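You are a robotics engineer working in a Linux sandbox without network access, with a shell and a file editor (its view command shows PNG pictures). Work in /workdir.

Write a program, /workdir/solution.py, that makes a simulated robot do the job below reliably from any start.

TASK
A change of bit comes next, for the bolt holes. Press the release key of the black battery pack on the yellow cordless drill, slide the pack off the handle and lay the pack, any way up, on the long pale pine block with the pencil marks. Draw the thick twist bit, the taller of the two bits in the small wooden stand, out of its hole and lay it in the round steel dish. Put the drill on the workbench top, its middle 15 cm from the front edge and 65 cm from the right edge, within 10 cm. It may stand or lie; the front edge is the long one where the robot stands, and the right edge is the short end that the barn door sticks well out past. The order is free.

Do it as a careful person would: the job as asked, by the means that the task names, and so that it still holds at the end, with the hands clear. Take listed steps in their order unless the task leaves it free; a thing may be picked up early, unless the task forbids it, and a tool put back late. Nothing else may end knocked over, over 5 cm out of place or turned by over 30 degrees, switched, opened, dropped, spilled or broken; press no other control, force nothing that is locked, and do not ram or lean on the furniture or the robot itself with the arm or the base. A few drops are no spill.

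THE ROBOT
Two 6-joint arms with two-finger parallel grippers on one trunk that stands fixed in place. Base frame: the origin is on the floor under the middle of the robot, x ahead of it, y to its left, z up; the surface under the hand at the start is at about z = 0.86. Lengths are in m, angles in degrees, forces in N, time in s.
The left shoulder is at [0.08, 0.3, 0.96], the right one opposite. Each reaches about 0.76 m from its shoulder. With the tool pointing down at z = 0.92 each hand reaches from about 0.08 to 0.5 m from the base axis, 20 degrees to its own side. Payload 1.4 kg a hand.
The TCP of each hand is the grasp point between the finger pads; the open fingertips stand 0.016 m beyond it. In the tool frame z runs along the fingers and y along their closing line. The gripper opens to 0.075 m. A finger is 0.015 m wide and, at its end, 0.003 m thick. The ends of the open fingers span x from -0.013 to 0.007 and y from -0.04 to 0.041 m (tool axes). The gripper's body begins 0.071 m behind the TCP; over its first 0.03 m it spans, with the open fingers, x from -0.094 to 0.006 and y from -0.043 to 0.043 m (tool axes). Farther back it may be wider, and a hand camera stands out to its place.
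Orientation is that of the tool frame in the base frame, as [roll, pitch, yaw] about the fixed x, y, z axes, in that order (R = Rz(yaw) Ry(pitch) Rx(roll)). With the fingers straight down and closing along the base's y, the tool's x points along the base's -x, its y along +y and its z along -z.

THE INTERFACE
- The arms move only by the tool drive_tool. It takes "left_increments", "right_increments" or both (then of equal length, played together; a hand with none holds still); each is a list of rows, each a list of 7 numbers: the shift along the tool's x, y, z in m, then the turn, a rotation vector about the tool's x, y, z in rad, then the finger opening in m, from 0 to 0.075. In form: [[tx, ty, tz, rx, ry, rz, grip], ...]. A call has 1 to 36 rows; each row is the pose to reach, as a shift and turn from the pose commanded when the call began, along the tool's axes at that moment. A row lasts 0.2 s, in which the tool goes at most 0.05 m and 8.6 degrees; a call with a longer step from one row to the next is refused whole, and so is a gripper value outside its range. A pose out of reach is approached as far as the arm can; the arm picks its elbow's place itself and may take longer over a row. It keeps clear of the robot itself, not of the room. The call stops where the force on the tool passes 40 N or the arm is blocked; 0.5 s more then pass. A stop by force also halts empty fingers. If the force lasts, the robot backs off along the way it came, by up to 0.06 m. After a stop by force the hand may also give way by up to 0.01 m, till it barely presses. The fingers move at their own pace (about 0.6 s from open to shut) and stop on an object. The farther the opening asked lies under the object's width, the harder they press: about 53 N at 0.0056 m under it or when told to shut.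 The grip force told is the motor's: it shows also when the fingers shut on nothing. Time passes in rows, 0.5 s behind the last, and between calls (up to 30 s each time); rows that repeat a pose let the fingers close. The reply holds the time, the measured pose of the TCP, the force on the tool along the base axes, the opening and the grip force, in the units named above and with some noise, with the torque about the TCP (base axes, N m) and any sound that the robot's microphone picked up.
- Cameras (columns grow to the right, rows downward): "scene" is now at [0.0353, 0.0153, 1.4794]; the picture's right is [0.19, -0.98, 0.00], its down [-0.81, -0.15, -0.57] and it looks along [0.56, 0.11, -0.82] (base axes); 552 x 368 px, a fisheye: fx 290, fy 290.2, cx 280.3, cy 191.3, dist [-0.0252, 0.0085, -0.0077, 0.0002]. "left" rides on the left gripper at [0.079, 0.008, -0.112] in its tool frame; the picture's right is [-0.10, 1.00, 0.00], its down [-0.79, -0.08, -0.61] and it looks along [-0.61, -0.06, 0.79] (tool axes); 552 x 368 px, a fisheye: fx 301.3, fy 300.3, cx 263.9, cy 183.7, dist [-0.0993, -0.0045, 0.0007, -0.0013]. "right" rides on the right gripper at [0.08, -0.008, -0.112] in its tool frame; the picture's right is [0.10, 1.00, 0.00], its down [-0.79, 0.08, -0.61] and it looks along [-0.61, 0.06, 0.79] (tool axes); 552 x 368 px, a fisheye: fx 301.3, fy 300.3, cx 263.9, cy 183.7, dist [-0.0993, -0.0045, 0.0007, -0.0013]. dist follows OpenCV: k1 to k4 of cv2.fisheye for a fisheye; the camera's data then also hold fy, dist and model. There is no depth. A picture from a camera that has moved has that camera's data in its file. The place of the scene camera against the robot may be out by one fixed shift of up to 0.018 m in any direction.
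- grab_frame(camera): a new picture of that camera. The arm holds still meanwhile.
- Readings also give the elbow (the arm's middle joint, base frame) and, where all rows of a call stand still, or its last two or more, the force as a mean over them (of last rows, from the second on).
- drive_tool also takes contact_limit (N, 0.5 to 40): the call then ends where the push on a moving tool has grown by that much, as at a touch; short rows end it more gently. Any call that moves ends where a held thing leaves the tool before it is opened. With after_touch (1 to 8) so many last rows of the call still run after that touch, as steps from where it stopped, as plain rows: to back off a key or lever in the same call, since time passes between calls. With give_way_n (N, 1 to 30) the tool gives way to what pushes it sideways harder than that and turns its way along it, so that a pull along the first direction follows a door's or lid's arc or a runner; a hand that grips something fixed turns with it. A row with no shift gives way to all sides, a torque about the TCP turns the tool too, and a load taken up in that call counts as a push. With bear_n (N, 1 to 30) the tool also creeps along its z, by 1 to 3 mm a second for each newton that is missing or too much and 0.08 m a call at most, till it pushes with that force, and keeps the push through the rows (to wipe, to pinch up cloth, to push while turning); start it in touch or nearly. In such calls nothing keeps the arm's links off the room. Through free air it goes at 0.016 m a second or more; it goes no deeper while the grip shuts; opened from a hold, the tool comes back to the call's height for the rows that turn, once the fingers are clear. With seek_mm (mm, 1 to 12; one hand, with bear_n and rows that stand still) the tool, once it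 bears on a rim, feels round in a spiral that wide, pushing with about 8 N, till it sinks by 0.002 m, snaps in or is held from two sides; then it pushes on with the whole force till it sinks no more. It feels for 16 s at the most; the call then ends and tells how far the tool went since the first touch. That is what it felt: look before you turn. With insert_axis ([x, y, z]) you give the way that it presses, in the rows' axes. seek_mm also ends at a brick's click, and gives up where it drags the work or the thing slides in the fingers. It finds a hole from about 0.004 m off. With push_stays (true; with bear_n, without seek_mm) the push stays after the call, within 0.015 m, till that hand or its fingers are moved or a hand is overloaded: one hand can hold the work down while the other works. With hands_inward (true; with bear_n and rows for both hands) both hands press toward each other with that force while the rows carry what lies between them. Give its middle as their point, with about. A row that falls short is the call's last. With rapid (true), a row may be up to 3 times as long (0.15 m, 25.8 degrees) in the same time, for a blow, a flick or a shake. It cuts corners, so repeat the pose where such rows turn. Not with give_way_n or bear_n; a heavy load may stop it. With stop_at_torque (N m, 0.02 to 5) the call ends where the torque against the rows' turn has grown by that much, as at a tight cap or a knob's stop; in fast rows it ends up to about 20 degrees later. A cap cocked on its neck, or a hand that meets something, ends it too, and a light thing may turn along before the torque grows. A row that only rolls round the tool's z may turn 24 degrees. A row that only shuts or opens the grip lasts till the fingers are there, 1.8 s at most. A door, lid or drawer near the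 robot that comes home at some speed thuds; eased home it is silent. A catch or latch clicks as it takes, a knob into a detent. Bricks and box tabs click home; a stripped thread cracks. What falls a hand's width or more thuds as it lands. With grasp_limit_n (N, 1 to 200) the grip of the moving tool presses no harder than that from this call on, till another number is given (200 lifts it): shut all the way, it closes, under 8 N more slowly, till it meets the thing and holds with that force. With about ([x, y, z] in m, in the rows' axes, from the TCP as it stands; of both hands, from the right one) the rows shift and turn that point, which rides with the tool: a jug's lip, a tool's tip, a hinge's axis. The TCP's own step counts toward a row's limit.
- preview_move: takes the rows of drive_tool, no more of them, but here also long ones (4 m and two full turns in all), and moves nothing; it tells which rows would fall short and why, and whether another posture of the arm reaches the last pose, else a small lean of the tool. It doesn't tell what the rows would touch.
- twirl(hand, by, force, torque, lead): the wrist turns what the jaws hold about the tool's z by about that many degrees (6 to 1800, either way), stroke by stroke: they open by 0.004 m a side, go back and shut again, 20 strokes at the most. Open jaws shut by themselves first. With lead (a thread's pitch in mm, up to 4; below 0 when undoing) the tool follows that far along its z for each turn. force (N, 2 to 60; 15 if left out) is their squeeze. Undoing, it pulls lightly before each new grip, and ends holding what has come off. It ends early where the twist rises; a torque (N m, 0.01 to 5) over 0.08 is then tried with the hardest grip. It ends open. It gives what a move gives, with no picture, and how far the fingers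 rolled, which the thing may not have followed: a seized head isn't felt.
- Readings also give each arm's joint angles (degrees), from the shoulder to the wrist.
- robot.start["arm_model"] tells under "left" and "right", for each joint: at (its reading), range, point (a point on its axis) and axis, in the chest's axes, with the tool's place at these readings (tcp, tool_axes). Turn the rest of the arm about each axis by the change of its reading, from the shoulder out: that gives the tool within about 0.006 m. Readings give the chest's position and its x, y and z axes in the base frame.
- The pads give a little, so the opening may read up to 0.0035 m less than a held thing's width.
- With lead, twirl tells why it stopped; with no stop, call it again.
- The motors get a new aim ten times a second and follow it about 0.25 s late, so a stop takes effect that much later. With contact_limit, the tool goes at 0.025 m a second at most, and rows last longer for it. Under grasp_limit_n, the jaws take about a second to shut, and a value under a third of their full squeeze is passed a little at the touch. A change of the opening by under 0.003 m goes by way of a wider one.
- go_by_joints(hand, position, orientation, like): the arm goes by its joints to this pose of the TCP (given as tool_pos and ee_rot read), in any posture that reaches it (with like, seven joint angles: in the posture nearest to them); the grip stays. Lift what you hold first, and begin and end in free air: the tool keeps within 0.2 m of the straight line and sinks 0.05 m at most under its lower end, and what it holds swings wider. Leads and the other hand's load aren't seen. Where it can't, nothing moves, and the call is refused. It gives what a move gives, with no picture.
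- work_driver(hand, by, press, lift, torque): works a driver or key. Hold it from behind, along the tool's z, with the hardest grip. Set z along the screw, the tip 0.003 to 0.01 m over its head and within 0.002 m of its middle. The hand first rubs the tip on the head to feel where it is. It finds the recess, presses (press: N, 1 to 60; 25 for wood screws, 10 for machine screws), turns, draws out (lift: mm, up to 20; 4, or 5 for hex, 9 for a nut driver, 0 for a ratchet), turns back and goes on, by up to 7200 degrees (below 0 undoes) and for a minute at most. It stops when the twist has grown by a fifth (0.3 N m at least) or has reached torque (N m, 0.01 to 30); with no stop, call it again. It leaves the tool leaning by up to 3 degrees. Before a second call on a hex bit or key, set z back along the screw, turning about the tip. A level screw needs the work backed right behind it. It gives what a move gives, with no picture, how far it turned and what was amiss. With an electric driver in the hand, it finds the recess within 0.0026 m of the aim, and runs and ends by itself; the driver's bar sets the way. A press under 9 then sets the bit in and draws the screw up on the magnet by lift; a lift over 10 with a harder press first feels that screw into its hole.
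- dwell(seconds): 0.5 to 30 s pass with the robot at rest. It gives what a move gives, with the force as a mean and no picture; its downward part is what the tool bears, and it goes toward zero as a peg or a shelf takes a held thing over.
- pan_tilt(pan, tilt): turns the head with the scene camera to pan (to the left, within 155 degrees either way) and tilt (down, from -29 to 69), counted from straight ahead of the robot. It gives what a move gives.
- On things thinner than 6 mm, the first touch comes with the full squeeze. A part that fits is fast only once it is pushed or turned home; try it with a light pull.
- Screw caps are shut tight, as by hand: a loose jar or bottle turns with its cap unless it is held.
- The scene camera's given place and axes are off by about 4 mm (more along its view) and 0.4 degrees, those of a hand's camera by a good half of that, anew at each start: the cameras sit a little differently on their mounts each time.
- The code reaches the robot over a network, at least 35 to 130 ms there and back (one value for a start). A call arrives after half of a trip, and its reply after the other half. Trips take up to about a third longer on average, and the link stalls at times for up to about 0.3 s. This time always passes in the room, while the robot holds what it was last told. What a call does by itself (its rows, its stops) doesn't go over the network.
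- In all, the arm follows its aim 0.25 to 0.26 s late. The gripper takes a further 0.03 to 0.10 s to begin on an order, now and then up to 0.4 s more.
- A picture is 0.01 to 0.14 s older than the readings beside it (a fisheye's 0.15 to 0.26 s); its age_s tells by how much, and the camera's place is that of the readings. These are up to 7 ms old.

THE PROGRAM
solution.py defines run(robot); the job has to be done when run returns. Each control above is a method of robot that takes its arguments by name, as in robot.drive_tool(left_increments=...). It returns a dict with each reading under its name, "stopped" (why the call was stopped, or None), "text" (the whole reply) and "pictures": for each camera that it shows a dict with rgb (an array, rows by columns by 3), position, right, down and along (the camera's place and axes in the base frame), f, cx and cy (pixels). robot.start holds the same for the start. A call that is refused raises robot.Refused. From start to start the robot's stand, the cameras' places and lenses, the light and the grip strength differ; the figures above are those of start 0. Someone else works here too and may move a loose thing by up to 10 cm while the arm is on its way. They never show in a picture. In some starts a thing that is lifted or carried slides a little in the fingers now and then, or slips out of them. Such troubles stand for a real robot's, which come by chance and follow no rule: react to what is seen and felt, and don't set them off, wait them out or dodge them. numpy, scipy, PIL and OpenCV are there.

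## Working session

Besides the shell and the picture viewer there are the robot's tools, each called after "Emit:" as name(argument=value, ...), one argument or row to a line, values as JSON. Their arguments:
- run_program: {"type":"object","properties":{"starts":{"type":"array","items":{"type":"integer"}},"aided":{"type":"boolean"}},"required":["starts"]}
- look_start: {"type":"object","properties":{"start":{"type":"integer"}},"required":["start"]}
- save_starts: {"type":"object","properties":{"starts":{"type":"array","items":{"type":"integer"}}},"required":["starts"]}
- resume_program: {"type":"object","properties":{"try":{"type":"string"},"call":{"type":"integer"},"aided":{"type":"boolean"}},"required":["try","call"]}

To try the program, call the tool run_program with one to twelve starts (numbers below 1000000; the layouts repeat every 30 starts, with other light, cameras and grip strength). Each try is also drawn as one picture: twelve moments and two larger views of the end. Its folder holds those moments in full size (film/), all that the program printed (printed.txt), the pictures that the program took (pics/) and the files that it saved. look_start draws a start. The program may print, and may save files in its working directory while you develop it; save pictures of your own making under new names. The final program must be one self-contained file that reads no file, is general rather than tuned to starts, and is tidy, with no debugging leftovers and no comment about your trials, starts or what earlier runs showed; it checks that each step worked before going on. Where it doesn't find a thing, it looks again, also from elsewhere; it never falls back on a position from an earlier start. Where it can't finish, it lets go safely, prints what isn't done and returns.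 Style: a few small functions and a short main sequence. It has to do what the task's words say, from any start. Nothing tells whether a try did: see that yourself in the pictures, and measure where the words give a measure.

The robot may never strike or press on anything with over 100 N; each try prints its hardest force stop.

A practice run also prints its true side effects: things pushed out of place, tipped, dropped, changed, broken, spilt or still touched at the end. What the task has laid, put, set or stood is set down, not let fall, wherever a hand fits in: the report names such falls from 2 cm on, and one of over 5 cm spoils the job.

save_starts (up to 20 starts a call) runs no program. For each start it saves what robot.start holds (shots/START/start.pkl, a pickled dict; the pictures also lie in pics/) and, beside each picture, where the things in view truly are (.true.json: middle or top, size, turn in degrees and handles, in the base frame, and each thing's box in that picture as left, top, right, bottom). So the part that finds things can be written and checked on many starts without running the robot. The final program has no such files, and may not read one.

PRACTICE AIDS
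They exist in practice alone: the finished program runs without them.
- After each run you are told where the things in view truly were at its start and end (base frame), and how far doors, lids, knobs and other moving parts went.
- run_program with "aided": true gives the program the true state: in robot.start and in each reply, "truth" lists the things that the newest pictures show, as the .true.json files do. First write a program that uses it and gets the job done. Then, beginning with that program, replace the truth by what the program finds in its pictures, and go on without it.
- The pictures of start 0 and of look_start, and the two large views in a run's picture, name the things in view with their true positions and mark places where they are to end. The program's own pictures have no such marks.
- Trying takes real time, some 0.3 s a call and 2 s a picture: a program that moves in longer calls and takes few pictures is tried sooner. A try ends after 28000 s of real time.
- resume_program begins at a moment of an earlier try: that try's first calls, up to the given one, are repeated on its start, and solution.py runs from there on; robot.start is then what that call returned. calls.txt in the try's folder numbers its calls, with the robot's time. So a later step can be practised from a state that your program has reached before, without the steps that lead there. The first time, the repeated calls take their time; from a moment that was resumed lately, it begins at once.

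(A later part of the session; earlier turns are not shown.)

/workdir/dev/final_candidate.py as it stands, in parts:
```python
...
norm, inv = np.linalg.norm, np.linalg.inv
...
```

Emit:
run_program(
  starts=[2002,2003,2004,2005,2006,2007,2008,2009,2010,2011,2012,2013],
)

```text
start 2002: the program ran to its end; ended at 248 s after 124 calls; force stops 0; side effects: none; picture: runs/042_start2002/film.png
truly, at the start (base frame, m): cordless drill middle [0.72, 0.075, 0.918], turned -180.0 degrees; black battery pack middle [0.72, 0.199, 0.924], turned -180.0 degrees; pine test block middle [0.51, 0.34, 0.879], turned -90.0 degrees; 3/8 inch twist bit middle [0.58, -0.112, 0.933], turned 180.0 degrees; steel parts dish middle [0.535, -0.309, 0.88], turned 180.0 degrees; workbench top top [0.695, 0.34, 0.86], turned -180.0 degrees; bit stand middle [0.58, -0.16, 0.877], turned -90.0 degrees; 1/8 inch pilot bit middle [0.58, -0.16, 0.915], turned 180.0 degrees; hex bolt middle [0.682, -0.338, 0.888], turned -163.0 degrees; hex bolt middle [0.702, -0.273, 0.866], turned -109.0 degrees; hex bolt middle [0.703, -0.221, 0.866], turned 83.0 degrees; hex bolt middle [0.702, -0.154, 0.866], turned -143.0 degrees; hex nut middle [0.738, -0.332, 0.864], turned 180.0 degrees; hex nut middle [0.751, -0.244, 0.864], turned -134.0 degrees; hex nut middle [0.768, -0.269, 0.864], turned -157.0 degrees; flat washer middle [0.786, -0.322, 0.861], turned -169.0 degrees
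truly, at the end (base frame, m): cordless drill middle [0.538, 0.071, 0.918], turned 170.0 degrees; black battery pack middle [0.502, 0.326, 0.954], turned 166.0 degrees; pine test block middle [0.51, 0.34, 0.879], turned -90.0 degrees; 3/8 inch twist bit middle [0.538, -0.314, 0.886], turned 132.0 degrees; steel parts dish middle [0.535, -0.305, 0.88], turned -180.0 degrees; workbench top top [0.695, 0.34, 0.86], turned -180.0 degrees; black battery pack release key middle [0.496, 0.303, 0.999], turned to -0.0 degrees (shut 0.0, open 9.0)
truly, parts that move: black battery pack release key turns from 0 (shut) to 9 (open) degrees: -0 at the start, -0 to 9 on the way, -0 at the end; drill gear slider slides from 0 (shut) to 12 (open) mm: -0 at the start, -0 to -0 on the way, -0 at the end; drill clutch collar turns from 0 (shut) to 240 (open) degrees: 0 at the start, 0 to 0 on the way, 0 at the end; drill chuck turns from 0 (shut) to 360 (open) degrees: 0 at the start, 0 to 0 on the way, 0 at the end; chuck sleeve turns from 0 (shut) to 180 (open) degrees: 0 at the start, 0 to 0 on the way, 0 at the end; drill direction switch slides from -5 (shut) to 5 (open) mm: 5 at the start, 5 to 5 on the way, 5 at the end; drill trigger slides from 0 (shut) to 9 (open) mm: -0 at the start, -0 to -0 on the way, -0 at the end
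All done.

start 2003: the program ran to its end; ended at 263 s after 133 calls; force stops 0; side effects: none; picture: runs/042_start2003/film.png
truly, at the start (base frame, m): cordless drill middle [0.62, -0.025, 0.918], turned -180.0 degrees; black battery pack middle [0.62, 0.099, 0.924], turned -180.0 degrees; pine test block middle [0.41, 0.24, 0.879], turned -90.0 degrees; 3/8 inch twist bit middle [0.48, -0.212, 0.933], turned 180.0 degrees; steel parts dish middle [0.435, -0.409, 0.88], turned 180.0 degrees; workbench top top [0.595, 0.24, 0.86], turned -180.0 degrees; bit stand middle [0.48, -0.26, 0.877], turned -90.0 degrees; 1/8 inch pilot bit middle [0.48, -0.26, 0.915], turned 180.0 degrees; 9/16 inch spanner middle [0.665, 0.395, 0.864], turned -172.0 degrees; hex bolt middle [0.603, -0.321, 0.866], turned 83.0 degrees; hex bolt middle [0.602, -0.254, 0.866], turned -143.0 degrees; hex bolt middle [0.582, -0.438, 0.888], turned -163.0 degrees; hex bolt middle [0.602, -0.373, 0.866], turned -109.0 degrees; hex nut middle [0.651, -0.344, 0.864], turned -134.0 degrees; lag screw middle [0.718, 0.327, 0.866], turned -93.0 degrees; hex nut middle [0.638, -0.432, 0.864], turned 180.0 degrees
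truly, at the end (base frame, m): cordless drill middle [0.462, -0.047, 0.918], turned 170.0 degrees; black battery pack middle [0.405, 0.231, 0.954], turned 164.0 degrees; pine test block middle [0.41, 0.24, 0.879], turned -90.0 degrees; 3/8 inch twist bit middle [0.435, -0.411, 0.893], turned 172.0 degrees; steel parts dish middle [0.435, -0.407, 0.88], turned 177.0 degrees; workbench top top [0.595, 0.24, 0.86], turned -180.0 degrees; black battery pack release key middle [0.399, 0.208, 0.999], turned to -0.0 degrees (shut 0.0, open 9.0); safety goggles middle [0.42, 0.84, 0.897], turned -80.0 degrees; 1/8 inch pilot bit middle [0.478, -0.26, 0.915], turned -179.0 degrees; bit stand middle [0.478, -0.26, 0.877], turned -89.0 degrees; hex bolt middle [0.582, -0.438, 0.888], turned -163.0 degrees
truly, parts that move: black battery pack release key turns from 0 (shut) to 9 (open) degrees: -0 at the start, -0 to 9 on the way, -0 at the end; drill clutch collar turns from 0 (shut) to 240 (open) degrees: 0 at the start, 0 to 0 on the way, 0 at the end; drill chuck turns from 0 (shut) to 360 (open) degrees: 0 at the start, 0 to 0 on the way, -0 at the end; chuck sleeve turns from 0 (shut) to 180 (open) degrees: 0 at the start, 0 to 0 on the way, 0 at the end; drill direction switch slides from -5 (shut) to 5 (open) mm: 5 at the start, 5 to 5 on the way, 5 at the end; drill trigger slides from 0 (shut) to 9 (open) mm: -0 at the start, -0 to -0 on the way, -0 at the end; drill gear slider slides from 0 (shut) to 12 (open) mm: -0 at the start, -0 to -0 on the way, -0 at the end
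All done.

start 2004: the program ran to its end; ended at 265 s after 133 calls; force stops 0; side effects: none; picture: runs/042_start2004/film.png
truly, at the start (base frame, m): cordless drill middle [0.62, -0.025, 0.918], turned -180.0 degrees; black battery pack middle [0.62, 0.099, 0.924], turned -180.0 degrees; pine test block middle [0.41, 0.24, 0.879], turned -90.0 degrees; 3/8 inch twist bit middle [0.48, -0.212, 0.933], turned 180.0 degrees; steel parts dish middle [0.435, -0.409, 0.88], turned 180.0 degrees; workbench top top [0.595, 0.24, 0.86], turned -180.0 degrees; bit stand middle [0.48, -0.26, 0.877], turned -90.0 degrees; 9/16 inch spanner middle [0.665, 0.395, 0.864], turned -172.0 degrees; hex bolt middle [0.603, -0.321, 0.866], turned 83.0 degrees; hex bolt middle [0.602, -0.254, 0.866], turned -143.0 degrees; hex bolt middle [0.602, -0.373, 0.866], turned -109.0 degrees; hex bolt middle [0.582, -0.438, 0.888], turned -163.0 degrees; hex nut middle [0.651, -0.344, 0.864], turned -134.0 degrees; drill gear slider middle [0.62, -0.133, 0.916], slid to -0.0 (shut 0.0, open 0.012); lag screw middle [0.718, 0.327, 0.866], turned -93.0 degrees; lag screw middle [0.718, 0.297, 0.866], turned -91.0 degrees
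truly, at the end (base frame, m): cordless drill middle [0.46, -0.052, 0.918], turned 161.0 degrees; black battery pack middle [0.409, 0.238, 0.954], turned 164.0 degrees; pine test block middle [0.41, 0.24, 0.879], turned -90.0 degrees; 3/8 inch twist bit middle [0.435, -0.412, 0.893], turned 167.0 degrees; steel parts dish middle [0.435, -0.408, 0.88], turned 175.0 degrees; workbench top top [0.595, 0.24, 0.86], turned -180.0 degrees; black battery pack release key middle [0.402, 0.215, 0.999], turned to -0.0 degrees (shut 0.0, open 9.0); 1/8 inch pilot bit middle [0.478, -0.26, 0.915], turned -179.0 degrees; bit stand middle [0.478, -0.26, 0.877], turned -89.0 degrees; safety goggles middle [0.42, 0.84, 0.897], turned -80.0 degrees; hex bolt middle [0.582, -0.438, 0.888], turned -163.0 degrees
truly, parts that move: drill gear slider slides from 0 (shut) to 12 (open) mm: -0 at the start, -0 to -0 on the way, -0 at the end; drill clutch collar turns from 0 (shut) to 240 (open) degrees: 0 at the start, 0 to 0 on the way, 0 at the end; black battery pack release key turns from 0 (shut) to 9 (open) degrees: -0 at the start, -0 to 9 on the way, -0 at the end; drill chuck turns from 0 (shut) to 360 (open) degrees: 0 at the start, 0 to 0 on the way, 0 at the end; chuck sleeve turns from 0 (shut) to 180 (open) degrees: 0 at the start, 0 to 0 on the way, 0 at the end; drill direction switch slides from -5 (shut) to 5 (open) mm: 5 at the start, 5 to 5 on the way, 5 at the end; drill trigger slides from 0 (shut) to 9 (open) mm: -0 at the start, -0 to -0 on the way, -0 at the end
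All done.

start 2005: the program ran to its end; ended at 259 s after 128 calls; force stops 0; side effects: none; picture: runs/042_start2005/film.png
truly, at the start (base frame, m): cordless drill middle [0.72, 0.075, 0.918], turned -180.0 degrees; black battery pack middle [0.72, 0.199, 0.924], turned -180.0 degrees; pine test block middle [0.51, 0.34, 0.879], turned -90.0 degrees; 3/8 inch twist bit middle [0.58, -0.112, 0.933], turned 180.0 degrees; steel parts dish middle [0.535, -0.309, 0.88], turned 180.0 degrees; workbench top top [0.695, 0.34, 0.86], turned -180.0 degrees; bit stand middle [0.58, -0.16, 0.877], turned -90.0 degrees; 1/8 inch pilot bit middle [0.58, -0.16, 0.915], turned 180.0 degrees; hex bolt middle [0.682, -0.338, 0.888], turned -163.0 degrees; hex bolt middle [0.702, -0.273, 0.866], turned -109.0 degrees; hex bolt middle [0.703, -0.221, 0.866], turned 83.0 degrees; hex bolt middle [0.702, -0.154, 0.866], turned -143.0 degrees; hex nut middle [0.738, -0.332, 0.864], turned 180.0 degrees; hex nut middle [0.751, -0.244, 0.864], turned -134.0 degrees; hex nut middle [0.768, -0.269, 0.864], turned -157.0 degrees; flat washer middle [0.786, -0.322, 0.861], turned -169.0 degrees
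truly, at the end (base frame, m): cordless drill middle [0.532, 0.072, 0.918], turned 169.0 degrees; black battery pack middle [0.491, 0.329, 0.954], turned 167.0 degrees; pine test block middle [0.51, 0.34, 0.879], turned -90.0 degrees; 3/8 inch twist bit middle [0.532, -0.308, 0.892], turned -156.0 degrees; steel parts dish middle [0.535, -0.31, 0.88], turned -180.0 degrees; workbench top top [0.695, 0.34, 0.86], turned -180.0 degrees; black battery pack release key middle [0.485, 0.306, 0.999], turned to -0.0 degrees (shut 0.0, open 9.0)
truly, parts that move: black battery pack release key turns from 0 (shut) to 9 (open) degrees: -0 at the start, -0 to 9 on the way, -0 at the end; drill clutch collar turns from 0 (shut) to 240 (open) degrees: 0 at the start, 0 to 0 on the way, 0 at the end; drill gear slider slides from 0 (shut) to 12 (open) mm: -0 at the start, -0 to -0 on the way, -0 at the end; drill chuck turns from 0 (shut) to 360 (open) degrees: 0 at the start, 0 to 0 on the way, -0 at the end; chuck sleeve turns from 0 (shut) to 180 (open) degrees: 0 at the start, 0 to 0 on the way, 0 at the end; drill direction switch slides from -5 (shut) to 5 (open) mm: 5 at the start, 5 to 5 on the way, 5 at the end; drill trigger slides from 0 (shut) to 9 (open) mm: -0 at the start, -0 to -0 on the way, -0 at the end
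All done.

start 2006: the program ran to its end; ended at 244 s after 127 calls; force stops 0; side effects: none; picture: runs/042_start2006/film.png
truly, at the start (base frame, m): cordless drill middle [0.72, 0.075, 0.918], turned -180.0 degrees; black battery pack middle [0.72, 0.199, 0.924], turned -180.0 degrees; pine test block middle [0.51, 0.34, 0.879], turned -90.0 degrees; 3/8 inch twist bit middle [0.58, -0.112, 0.933], turned 180.0 degrees; steel parts dish middle [0.535, -0.309, 0.88], turned 180.0 degrees; workbench top top [0.695, 0.34, 0.86], turned -180.0 degrees; 1/8 inch pilot bit middle [0.58, -0.16, 0.915], turned 180.0 degrees; bit stand middle [0.58, -0.16, 0.877], turned -90.0 degrees; hex bolt middle [0.682, -0.338, 0.888], turned -163.0 degrees; hex bolt middle [0.702, -0.273, 0.866], turned -109.0 degrees; hex bolt middle [0.703, -0.221, 0.866], turned 83.0 degrees; hex bolt middle [0.702, -0.154, 0.866], turned -143.0 degrees; hex nut middle [0.738, -0.332, 0.864], turned 180.0 degrees; hex nut middle [0.751, -0.244, 0.864], turned -134.0 degrees; hex nut middle [0.768, -0.269, 0.864], turned -157.0 degrees; flat washer middle [0.786, -0.322, 0.861], turned -169.0 degrees
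truly, at the end (base frame, m): cordless drill middle [0.54, 0.074, 0.918], turned 171.0 degrees; black battery pack middle [0.502, 0.328, 0.954], turned 167.0 degrees; pine test block middle [0.51, 0.34, 0.879], turned -90.0 degrees; 3/8 inch twist bit middle [0.535, -0.311, 0.893], turned 166.0 degrees; steel parts dish middle [0.535, -0.308, 0.88], turned 179.0 degrees; workbench top top [0.695, 0.34, 0.86], turned -180.0 degrees; black battery pack release key middle [0.496, 0.305, 0.999], turned to -0.0 degrees (shut 0.0, open 9.0)
truly, parts that move: black battery pack release key turns from 0 (shut) to 9 (open) degrees: -0 at the start, -0 to 9 on the way, -0 at the end; drill gear slider slides from 0 (shut) to 12 (open) mm: -0 at the start, -0 to -0 on the way, -0 at the end; drill clutch collar turns from 0 (shut) to 240 (open) degrees: 0 at the start, 0 to 0 on the way, 0 at the end; drill chuck turns from 0 (shut) to 360 (open) degrees: 0 at the start, 0 to 0 on the way, -0 at the end; chuck sleeve turns from 0 (shut) to 180 (open) degrees: 0 at the start, 0 to 0 on the way, 0 at the end; drill direction switch slides from -5 (shut) to 5 (open) mm: 5 at the start, 5 to 5 on the way, 5 at the end; drill trigger slides from 0 (shut) to 9 (open) mm: -0 at the start, -0 to -0 on the way, -0 at the end
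All done.

start 2007: the program ran to its end; ended at 244 s after 129 calls; force stops 0; side effects: none; picture: runs/042_start2007/film.png
truly, at the start (base frame, m): cordless drill middle [0.72, 0.075, 0.918], turned -180.0 degrees; black battery pack middle [0.72, 0.199, 0.924], turned -180.0 degrees; pine test block middle [0.51, 0.34, 0.879], turned -90.0 degrees; 3/8 inch twist bit middle [0.58, -0.112, 0.933], turned 180.0 degrees; steel parts dish middle [0.535, -0.309, 0.88], turned 180.0 degrees; workbench top top [0.695, 0.34, 0.86], turned -180.0 degrees; bit stand middle [0.58, -0.16, 0.877], turned -90.0 degrees; 1/8 inch pilot bit middle [0.58, -0.16, 0.915], turned 180.0 degrees; hex bolt middle [0.682, -0.338, 0.888], turned -163.0 degrees; hex bolt middle [0.702, -0.273, 0.866], turned -109.0 degrees; hex bolt middle [0.703, -0.221, 0.866], turned 83.0 degrees; hex bolt middle [0.702, -0.154, 0.866], turned -143.0 degrees; hex nut middle [0.738, -0.332, 0.864], turned 180.0 degrees; hex nut middle [0.751, -0.244, 0.864], turned -134.0 degrees; hex nut middle [0.768, -0.269, 0.864], turned -157.0 degrees; flat washer middle [0.786, -0.322, 0.861], turned -169.0 degrees
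truly, at the end (base frame, m): cordless drill middle [0.519, 0.077, 0.918], turned 171.0 degrees; black battery pack middle [0.5, 0.323, 0.954], turned 166.0 degrees; pine test block middle [0.51, 0.34, 0.879], turned -90.0 degrees; 3/8 inch twist bit middle [0.535, -0.313, 0.893], turned 157.0 degrees; steel parts dish middle [0.535, -0.31, 0.88], turned 173.0 degrees; workbench top top [0.695, 0.34, 0.86], turned -180.0 degrees; black battery pack release key middle [0.494, 0.3, 0.999], turned to -0.0 degrees (shut 0.0, open 9.0)
truly, parts that move: black battery pack release key turns from 0 (shut) to 9 (open) degrees: -0 at the start, -0 to 9 on the way, -0 at the end; drill gear slider slides from 0 (shut) to 12 (open) mm: -0 at the start, -0 to -0 on the way, -0 at the end; drill clutch collar turns from 0 (shut) to 240 (open) degrees: 0 at the start, 0 to 0 on the way, 0 at the end; drill chuck turns from 0 (shut) to 360 (open) degrees: 0 at the start, 0 to 0 on the way, 0 at the end; chuck sleeve turns from 0 (shut) to 180 (open) degrees: 0 at the start, 0 to 0 on the way, 0 at the end; drill direction switch slides from -5 (shut) to 5 (open) mm: 5 at the start, 5 to 5 on the way, 5 at the end; drill trigger slides from 0 (shut) to 9 (open) mm: -0 at the start, -0 to -0 on the way, -0 at the end
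All done.

start 2008: the program ran to its end; ended at 267 s after 127 calls; force stops 0; side effects: none; picture: runs/042_start2008/film.png
truly, at the start (base frame, m): cordless drill middle [0.62, -0.025, 0.918], turned -180.0 degrees; black battery pack middle [0.62, 0.099, 0.924], turned -180.0 degrees; pine test block middle [0.41, 0.24, 0.879], turned -90.0 degrees; 3/8 inch twist bit middle [0.48, -0.212, 0.933], turned 180.0 degrees; steel parts dish middle [0.435, -0.409, 0.88], turned 180.0 degrees; workbench top top [0.595, 0.24, 0.86], turned -180.0 degrees; bit stand middle [0.48, -0.26, 0.877], turned -90.0 degrees; 9/16 inch spanner middle [0.665, 0.395, 0.864], turned -172.0 degrees; hex bolt middle [0.603, -0.321, 0.866], turned 83.0 degrees; hex bolt middle [0.602, -0.254, 0.866], turned -143.0 degrees; hex bolt middle [0.582, -0.438, 0.888], turned -163.0 degrees; hex bolt middle [0.602, -0.373, 0.866], turned -109.0 degrees; hex nut middle [0.651, -0.344, 0.864], turned -134.0 degrees; lag screw middle [0.718, 0.327, 0.866], turned -93.0 degrees; lag screw middle [0.718, 0.297, 0.866], turned -91.0 degrees; hex nut middle [0.668, -0.369, 0.864], turned -157.0 degrees
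truly, at the end (base frame, m): cordless drill middle [0.464, -0.056, 0.918], turned 158.0 degrees; black battery pack middle [0.407, 0.228, 0.954], turned 164.0 degrees; pine test block middle [0.41, 0.24, 0.879], turned -90.0 degrees; 3/8 inch twist bit middle [0.435, -0.413, 0.892], turned 176.0 degrees; steel parts dish middle [0.435, -0.409, 0.88], turned -180.0 degrees; workbench top top [0.595, 0.24, 0.86], turned -180.0 degrees; black battery pack release key middle [0.4, 0.205, 0.999], turned to -0.0 degrees (shut 0.0, open 9.0); 1/8 inch pilot bit middle [0.478, -0.261, 0.915], turned -179.0 degrees; safety goggles middle [0.42, 0.84, 0.897], turned -80.0 degrees; bit stand middle [0.478, -0.261, 0.877], turned -89.0 degrees; hex bolt middle [0.582, -0.438, 0.888], turned -163.0 degrees; chuck sleeve middle [0.437, -0.123, 1.031], turned to 0.0 degrees (shut 0.0, open 180.0); drill chuck middle [0.437, -0.123, 1.03], turned to 0.0 degrees (shut 0.0, open 360.0); 35 mm Forstner bit middle [0.437, -0.123, 1.074], turned 158.0 degrees; drill clutch collar middle [0.437, -0.123, 0.991], turned to 0.0 degrees (shut 0.0, open 240.0)
truly, parts that move: drill clutch collar turns from 0 (shut) to 240 (open) degrees: 0 at the start, 0 to 0 on the way, 0 at the end; black battery pack release key turns from 0 (shut) to 9 (open) degrees: -0 at the start, -0 to 9 on the way, -0 at the end; chuck sleeve turns from 0 (shut) to 180 (open) degrees: 0 at the start, 0 to 0 on the way, 0 at the end; drill chuck turns from 0 (shut) to 360 (open) degrees: 0 at the start, 0 to 0 on the way, 0 at the end; drill direction switch slides from -5 (shut) to 5 (open) mm: 5 at the start, 5 to 5 on the way, 5 at the end; drill trigger slides from 0 (shut) to 9 (open) mm: -0 at the start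, -0 to -0 on the way, -0 at the end; drill gear slider slides from 0 (shut) to 12 (open) mm: -0 at the start, -0 to -0 on the way, -0 at the end
All done.

start 2009: the program ran to its end; ended at 265 s after 134 calls; force stops 0; side effects: none; picture: runs/042_start2009/film.png
truly, at the start (base frame, m): cordless drill middle [0.62, -0.025, 0.918], turned -180.0 degrees; black battery pack middle [0.62, 0.099, 0.924], turned -180.0 degrees; pine test block middle [0.41, 0.24, 0.879], turned -90.0 degrees; 3/8 inch twist bit middle [0.48, -0.212, 0.933], turned 180.0 degrees; steel parts dish middle [0.435, -0.409, 0.88], turned 180.0 degrees; workbench top top [0.595, 0.24, 0.86], turned -180.0 degrees; bit stand middle [0.48, -0.26, 0.877], turned -90.0 degrees; 9/16 inch spanner middle [0.665, 0.395, 0.864], turned -172.0 degrees; hex bolt middle [0.603, -0.321, 0.866], turned 83.0 degrees; hex bolt middle [0.602, -0.254, 0.866], turned -143.0 degrees; hex bolt middle [0.602, -0.373, 0.866], turned -109.0 degrees; hex bolt middle [0.582, -0.438, 0.888], turned -163.0 degrees; hex nut middle [0.651, -0.344, 0.864], turned -134.0 degrees; drill gear slider middle [0.62, -0.133, 0.916], slid to -0.0 (shut 0.0, open 0.012); hex nut middle [0.638, -0.432, 0.864], turned 180.0 degrees; lag screw middle [0.718, 0.327, 0.866], turned -93.0 degrees
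truly, at the end (base frame, m): cordless drill middle [0.466, -0.055, 0.918], turned 155.0 degrees; black battery pack middle [0.4, 0.239, 0.954], turned 151.0 degrees; pine test block middle [0.41, 0.24, 0.879], turned -90.0 degrees; 3/8 inch twist bit middle [0.429, -0.414, 0.892], turned -174.0 degrees; steel parts dish middle [0.435, -0.411, 0.88], turned 172.0 degrees; workbench top top [0.595, 0.24, 0.86], turned -180.0 degrees; black battery pack release key middle [0.389, 0.218, 0.999], turned to -0.0 degrees (shut 0.0, open 9.0); 1/8 inch pilot bit middle [0.479, -0.26, 0.915], turned -179.0 degrees; bit stand middle [0.479, -0.26, 0.877], turned -89.0 degrees; hex bolt middle [0.582, -0.438, 0.888], turned -163.0 degrees; safety goggles middle [0.42, 0.84, 0.897], turned -80.0 degrees
truly, parts that move: drill gear slider slides from 0 (shut) to 12 (open) mm: -0 at the start, -0 to -0 on the way, -0 at the end; black battery pack release key turns from 0 (shut) to 9 (open) degrees: -0 at the start, -0 to 9 on the way, -0 at the end; drill clutch collar turns from 0 (shut) to 240 (open) degrees: 0 at the start, 0 to 0 on the way, 0 at the end; drill chuck turns from 0 (shut) to 360 (open) degrees: 0 at the start, 0 to 0 on the way, -0 at the end; chuck sleeve turns from 0 (shut) to 180 (open) degrees: 0 at the start, 0 to 0 on the way, 0 at the end; drill direction switch slides from -5 (shut) to 5 (open) mm: 5 at the start, 5 to 5 on the way, 5 at the end; drill trigger slides from 0 (shut) to 9 (open) mm: -0 at the start, -0 to -0 on the way, -0 at the end
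All done.

start 2010: the program ran to its end; ended at 244 s after 126 calls; force stops 0; side effects: none; picture: runs/042_start2010/film.png
truly, at the start (base frame, m): cordless drill middle [0.72, 0.125, 0.918], turned -180.0 degrees; black battery pack middle [0.72, 0.249, 0.924], turned -180.0 degrees; pine test block middle [0.51, 0.39, 0.879], turned -90.0 degrees; 3/8 inch twist bit middle [0.58, -0.062, 0.933], turned 180.0 degrees; steel parts dish middle [0.535, -0.259, 0.88], turned 180.0 degrees; workbench top top [0.695, 0.39, 0.86], turned -180.0 degrees; bit stand middle [0.58, -0.11, 0.877], turned -90.0 degrees; 1/8 inch pilot bit middle [0.58, -0.11, 0.915], turned 180.0 degrees; hex bolt middle [0.682, -0.288, 0.888], turned -163.0 degrees; hex bolt middle [0.702, -0.223, 0.866], turned -109.0 degrees; hex bolt middle [0.703, -0.171, 0.866], turned 83.0 degrees; hex bolt middle [0.702, -0.104, 0.866], turned -143.0 degrees; flat washer middle [0.778, -0.161, 0.861], turned -125.0 degrees; hex nut middle [0.774, -0.122, 0.864], turned -111.0 degrees; flat washer middle [0.814, -0.247, 0.861], turned -158.0 degrees; flat washer middle [0.804, -0.189, 0.861], turned -136.0 degrees
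truly, at the end (base frame, m): cordless drill middle [0.539, 0.122, 0.918], turned 175.0 degrees; black battery pack middle [0.504, 0.377, 0.954], turned -180.0 degrees; pine test block middle [0.51, 0.39, 0.879], turned -90.0 degrees; 3/8 inch twist bit middle [0.536, -0.262, 0.893], turned 154.0 degrees; steel parts dish middle [0.535, -0.258, 0.88], turned 176.0 degrees; workbench top top [0.695, 0.39, 0.86], turned -180.0 degrees; black battery pack release key middle [0.504, 0.354, 0.999], turned to -0.0 degrees (shut 0.0, open 9.0)
truly, parts that move: black battery pack release key turns from 0 (shut) to 9 (open) degrees: -0 at the start, -0 to 9 on the way, -0 at the end; drill clutch collar turns from 0 (shut) to 240 (open) degrees: 0 at the start, 0 to 0 on the way, 0 at the end; drill gear slider slides from 0 (shut) to 12 (open) mm: -0 at the start, -0 to -0 on the way, -0 at the end; drill chuck turns from 0 (shut) to 360 (open) degrees: 0 at the start, 0 to 0 on the way, -0 at the end; chuck sleeve turns from 0 (shut) to 180 (open) degrees: 0 at the start, 0 to 0 on the way, 0 at the end; drill direction switch slides from -5 (shut) to 5 (open) mm: 5 at the start, 5 to 5 on the way, 5 at the end; drill trigger slides from 0 (shut) to 9 (open) mm: -0 at the start, -0 to -0 on the way, -0 at the end
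All done.

start 2011: the program ran to its end; ended at 261 s after 129 calls; force stops 0; side effects: none; picture: runs/042_start2011/film.png
truly, at the start (base frame, m): cordless drill middle [0.67, 0.075, 0.918], turned -180.0 degrees; black battery pack middle [0.67, 0.199, 0.924], turned -180.0 degrees; pine test block middle [0.46, 0.34, 0.879], turned -90.0 degrees; 3/8 inch twist bit middle [0.53, -0.112, 0.933], turned 180.0 degrees; steel parts dish middle [0.485, -0.309, 0.88], turned 180.0 degrees; workbench top top [0.645, 0.34, 0.86], turned -180.0 degrees; bit stand middle [0.53, -0.16, 0.877], turned -90.0 degrees; 1/8 inch pilot bit middle [0.53, -0.16, 0.915], turned 180.0 degrees; black battery pack release key middle [0.67, 0.177, 0.97], turned to -0.0 degrees (shut 0.0, open 9.0); drill trigger middle [0.67, 0.062, 0.935], slid to -0.0 (shut 0.0, open 0.009); hex bolt middle [0.632, -0.338, 0.888], turned -163.0 degrees; drill direction switch middle [0.665, 0.039, 0.923], slid to 0.005 (shut -0.005, open 0.005); hex bolt middle [0.652, -0.273, 0.866], turned -109.0 degrees; hex bolt middle [0.653, -0.221, 0.866], turned 83.0 degrees; drill clutch collar middle [0.67, 0.003, 0.992], turned to 0.0 degrees (shut 0.0, open 240.0); hex bolt middle [0.652, -0.154, 0.866], turned -143.0 degrees
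truly, at the end (base frame, m): cordless drill middle [0.512, 0.064, 0.918], turned 167.0 degrees; black battery pack middle [0.451, 0.328, 0.954], turned 165.0 degrees; pine test block middle [0.46, 0.34, 0.879], turned -90.0 degrees; 3/8 inch twist bit middle [0.486, -0.312, 0.89], turned 180.0 degrees; steel parts dish middle [0.485, -0.308, 0.88], turned 180.0 degrees; workbench top top [0.645, 0.34, 0.86], turned -180.0 degrees; black battery pack release key middle [0.446, 0.305, 0.999], turned to -0.0 degrees (shut 0.0, open 9.0)
truly, parts that move: black battery pack release key turns from 0 (shut) to 9 (open) degrees: -0 at the start, -0 to 9 on the way, -0 at the end; drill trigger slides from 0 (shut) to 9 (open) mm: -0 at the start, -0 to -0 on the way, -0 at the end; drill direction switch slides from -5 (shut) to 5 (open) mm: 5 at the start, 5 to 5 on the way, 5 at the end; drill clutch collar turns from 0 (shut) to 240 (open) degrees: 0 at the start, 0 to 0 on the way, 0 at the end; drill gear slider slides from 0 (shut) to 12 (open) mm: -0 at the start, -0 to -0 on the way, -0 at the end; drill chuck turns from 0 (shut) to 360 (open) degrees: 0 at the start, 0 to 0 on the way, 0 at the end; chuck sleeve turns from 0 (shut) to 180 (open) degrees: 0 at the start, 0 to 0 on the way, 0 at the end
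All done.

start 2012: the program ran to its end; ended at 252 s after 129 calls; force stops 0; side effects: none; picture: runs/042_start2012/film.png
truly, at the start (base frame, m): cordless drill middle [0.72, 0.075, 0.918], turned -180.0 degrees; black battery pack middle [0.72, 0.199, 0.924], turned -180.0 degrees; pine test block middle [0.51, 0.34, 0.879], turned -90.0 degrees; 3/8 inch twist bit middle [0.58, -0.112, 0.933], turned 180.0 degrees; steel parts dish middle [0.535, -0.309, 0.88], turned 180.0 degrees; workbench top top [0.695, 0.34, 0.86], turned -180.0 degrees; bit stand middle [0.58, -0.16, 0.877], turned -90.0 degrees; 1/8 inch pilot bit middle [0.58, -0.16, 0.915], turned 180.0 degrees; hex bolt middle [0.682, -0.338, 0.888], turned -163.0 degrees; hex bolt middle [0.702, -0.273, 0.866], turned -109.0 degrees; hex bolt middle [0.703, -0.221, 0.866], turned 83.0 degrees; hex bolt middle [0.702, -0.154, 0.866], turned -143.0 degrees; hex nut middle [0.738, -0.332, 0.864], turned 180.0 degrees; hex nut middle [0.751, -0.244, 0.864], turned -134.0 degrees; flat washer middle [0.786, -0.322, 0.861], turned -169.0 degrees; flat washer middle [0.778, -0.211, 0.861], turned -125.0 degrees
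truly, at the end (base frame, m): cordless drill middle [0.539, 0.065, 0.918], turned 170.0 degrees; black battery pack middle [0.496, 0.338, 0.954], turned 164.0 degrees; pine test block middle [0.51, 0.34, 0.879], turned -90.0 degrees; 3/8 inch twist bit middle [0.547, -0.329, 0.888], turned 13.0 degrees; steel parts dish middle [0.535, -0.309, 0.88], turned -180.0 degrees; workbench top top [0.695, 0.34, 0.86], turned -180.0 degrees; black battery pack release key middle [0.489, 0.315, 0.999], turned to -0.0 degrees (shut 0.0, open 9.0)
truly, parts that move: black battery pack release key turns from 0 (shut) to 9 (open) degrees: -0 at the start, -0 to 9 on the way, -0 at the end; drill gear slider slides from 0 (shut) to 12 (open) mm: -0 at the start, -0 to -0 on the way, -0 at the end; drill clutch collar turns from 0 (shut) to 240 (open) degrees: 0 at the start, 0 to 0 on the way, 0 at the end; drill chuck turns from 0 (shut) to 360 (open) degrees: 0 at the start, 0 to 0 on the way, -0 at the end; chuck sleeve turns from 0 (shut) to 180 (open) degrees: 0 at the start, 0 to 0 on the way, 0 at the end; drill direction switch slides from -5 (shut) to 5 (open) mm: 5 at the start, 5 to 5 on the way, 5 at the end; drill trigger slides from 0 (shut) to 9 (open) mm: -0 at the start, -0 to -0 on the way, -0 at the end
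All done.

start 2013: the program ran to its end; ended at 254 s after 131 calls; force stops 0; side effects: none; picture: runs/042_start2013/film.png
truly, at the start (base frame, m): cordless drill middle [0.72, 0.125, 0.918], turned -180.0 degrees; black battery pack middle [0.72, 0.249, 0.924], turned -180.0 degrees; pine test block middle [0.51, 0.39, 0.879], turned -90.0 degrees; 3/8 inch twist bit middle [0.58, -0.062, 0.933], turned 180.0 degrees; steel parts dish middle [0.535, -0.259, 0.88], turned 180.0 degrees; workbench top top [0.695, 0.39, 0.86], turned -180.0 degrees; bit stand middle [0.58, -0.11, 0.877], turned -90.0 degrees; 1/8 inch pilot bit middle [0.58, -0.11, 0.915], turned 180.0 degrees; hex bolt middle [0.682, -0.288, 0.888], turned -163.0 degrees; hex bolt middle [0.702, -0.223, 0.866], turned -109.0 degrees; hex bolt middle [0.703, -0.171, 0.866], turned 83.0 degrees; hex nut middle [0.738, -0.282, 0.864], turned 180.0 degrees; hex bolt middle [0.702, -0.104, 0.866], turned -143.0 degrees; hex nut middle [0.751, -0.194, 0.864], turned -134.0 degrees; hex nut middle [0.768, -0.219, 0.864], turned -157.0 degrees; flat washer middle [0.778, -0.161, 0.861], turned -125.0 degrees
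truly, at the end (base frame, m): cordless drill middle [0.536, 0.115, 0.918], turned 170.0 degrees; black battery pack middle [0.496, 0.388, 0.954], turned 165.0 degrees; pine test block middle [0.51, 0.39, 0.879], turned -90.0 degrees; 3/8 inch twist bit middle [0.54, -0.24, 0.887], turned -48.0 degrees; steel parts dish middle [0.528, -0.255, 0.88], turned 171.0 degrees; workbench top top [0.695, 0.39, 0.86], turned -180.0 degrees; black battery pack release key middle [0.49, 0.365, 0.999], turned to -0.0 degrees (shut 0.0, open 9.0)
truly, parts that move: black battery pack release key turns from 0 (shut) to 9 (open) degrees: -0 at the start, -0 to 9 on the way, -0 at the end; drill gear slider slides from 0 (shut) to 12 (open) mm: -0 at the start, -0 to -0 on the way, -0 at the end; drill clutch collar turns from 0 (shut) to 240 (open) degrees: 0 at the start, 0 to 0 on the way, 0 at the end; drill chuck turns from 0 (shut) to 360 (open) degrees: 0 at the start, 0 to 0 on the way, 0 at the end; chuck sleeve turns from 0 (shut) to 180 (open) degrees: 0 at the start, 0 to 0 on the way, 0 at the end; drill direction switch slides from -5 (shut) to 5 (open) mm: 5 at the start, 5 to 5 on the way, 5 at the end; drill trigger slides from 0 (shut) to 9 (open) mm: -0 at the start, -0 to -0 on the way, -0 at the end
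All done.
```

```bash
cd /workdir && python3 - <<'PY'
import numpy as np
R={2002:([.538,.071],[.695,.34],[.502,.326],[.51,.34],[.538,-.314],[.535,-.305]),
2003:([.462,-.047],[.595,.24],[.405,.231],[.41,.24],[.435,-.411],[.435,-.407]),
2004:([.46,-.052],[.595,.24],[.409,.238],[.41,.24],[.435,-.412],[.435,-.408]),
2005:([.532,.072],[.695,.34],[.491,.329],[.51,.34],[.532,-.308],[.535,-.31]),
2006:([.54,.074],[.695,.34],[.502,.328],[.51,.34],[.535,-.311],[.535,-.308]),
2007:([.519,.077],[.695,.34],[.5,.323],[.51,.34],[.535,-.313],[.535,-.31]),
2008:([.464,-.056],[.595,.24],[.407,.228],[.41,.24],[.435,-.413],[.435,-.409]),
2009:([.466,-.055],[.595,.24],[.4,.239],[.41,.24],[.429,-.414],[.435,-.411]),
2010:([.539,.122],[.695,.39],[.504,.377],[.51,.39],[.536,-.262],[.535,-.258]),
2011:([.512,.064],[.645,.34],[.451,.328],[.46,.34],[.486,-.312],[.485,-.308]),
2012:([.539,.065],[.695,.34],[.496,.338],[.51,.34],[.547,-.329],[.535,-.309]),
2013:([.536,.115],[.695,.39],[.496,.388],[.51,.39],[.54,-.24],[.528,-.255])}
for k,(d,t,p,b,bit,dish) in R.items():
    n=lambda a,b:round(100*float(np.linalg.norm(np.subtract(a,b))),1)
    print(k,'drill off',n(d,np.subtract(t,[.145,.30])),'cm; pack off block centre',n(p,b),'cm; bit off dish centre',n(bit,dish),'cm')
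PY
cat runs/042_start20*/printed.txt | sort | uniq -c
```

```text
2002 drill off 3.3 cm; pack off block centre 1.6 cm; bit off dish centre 0.9 cm
2003 drill off 1.8 cm; pack off block centre 1.0 cm; bit off dish centre 0.4 cm
2004 drill off 1.3 cm; pack off block centre 0.2 cm; bit off dish centre 0.4 cm
2005 drill off 3.7 cm; pack off block centre 2.2 cm; bit off dish centre 0.4 cm
2006 drill off 3.5 cm; pack off block centre 1.4 cm; bit off dish centre 0.3 cm
2007 drill off 4.8 cm; pack off block centre 2.0 cm; bit off dish centre 0.3 cm
2008 drill off 1.5 cm; pack off block centre 1.2 cm; bit off dish centre 0.4 cm
2009 drill off 1.7 cm; pack off block centre 1.0 cm; bit off dish centre 0.7 cm
2010 drill off 3.4 cm; pack off block centre 1.4 cm; bit off dish centre 0.4 cm
2011 drill off 2.7 cm; pack off block centre 1.5 cm; bit off dish centre 0.4 cm
2012 drill off 2.7 cm; pack off block centre 1.4 cm; bit off dish centre 2.3 cm
2013 drill off 2.9 cm; pack off block centre 1.4 cm; bit off dish centre 1.9 cm
     12 All done.
```

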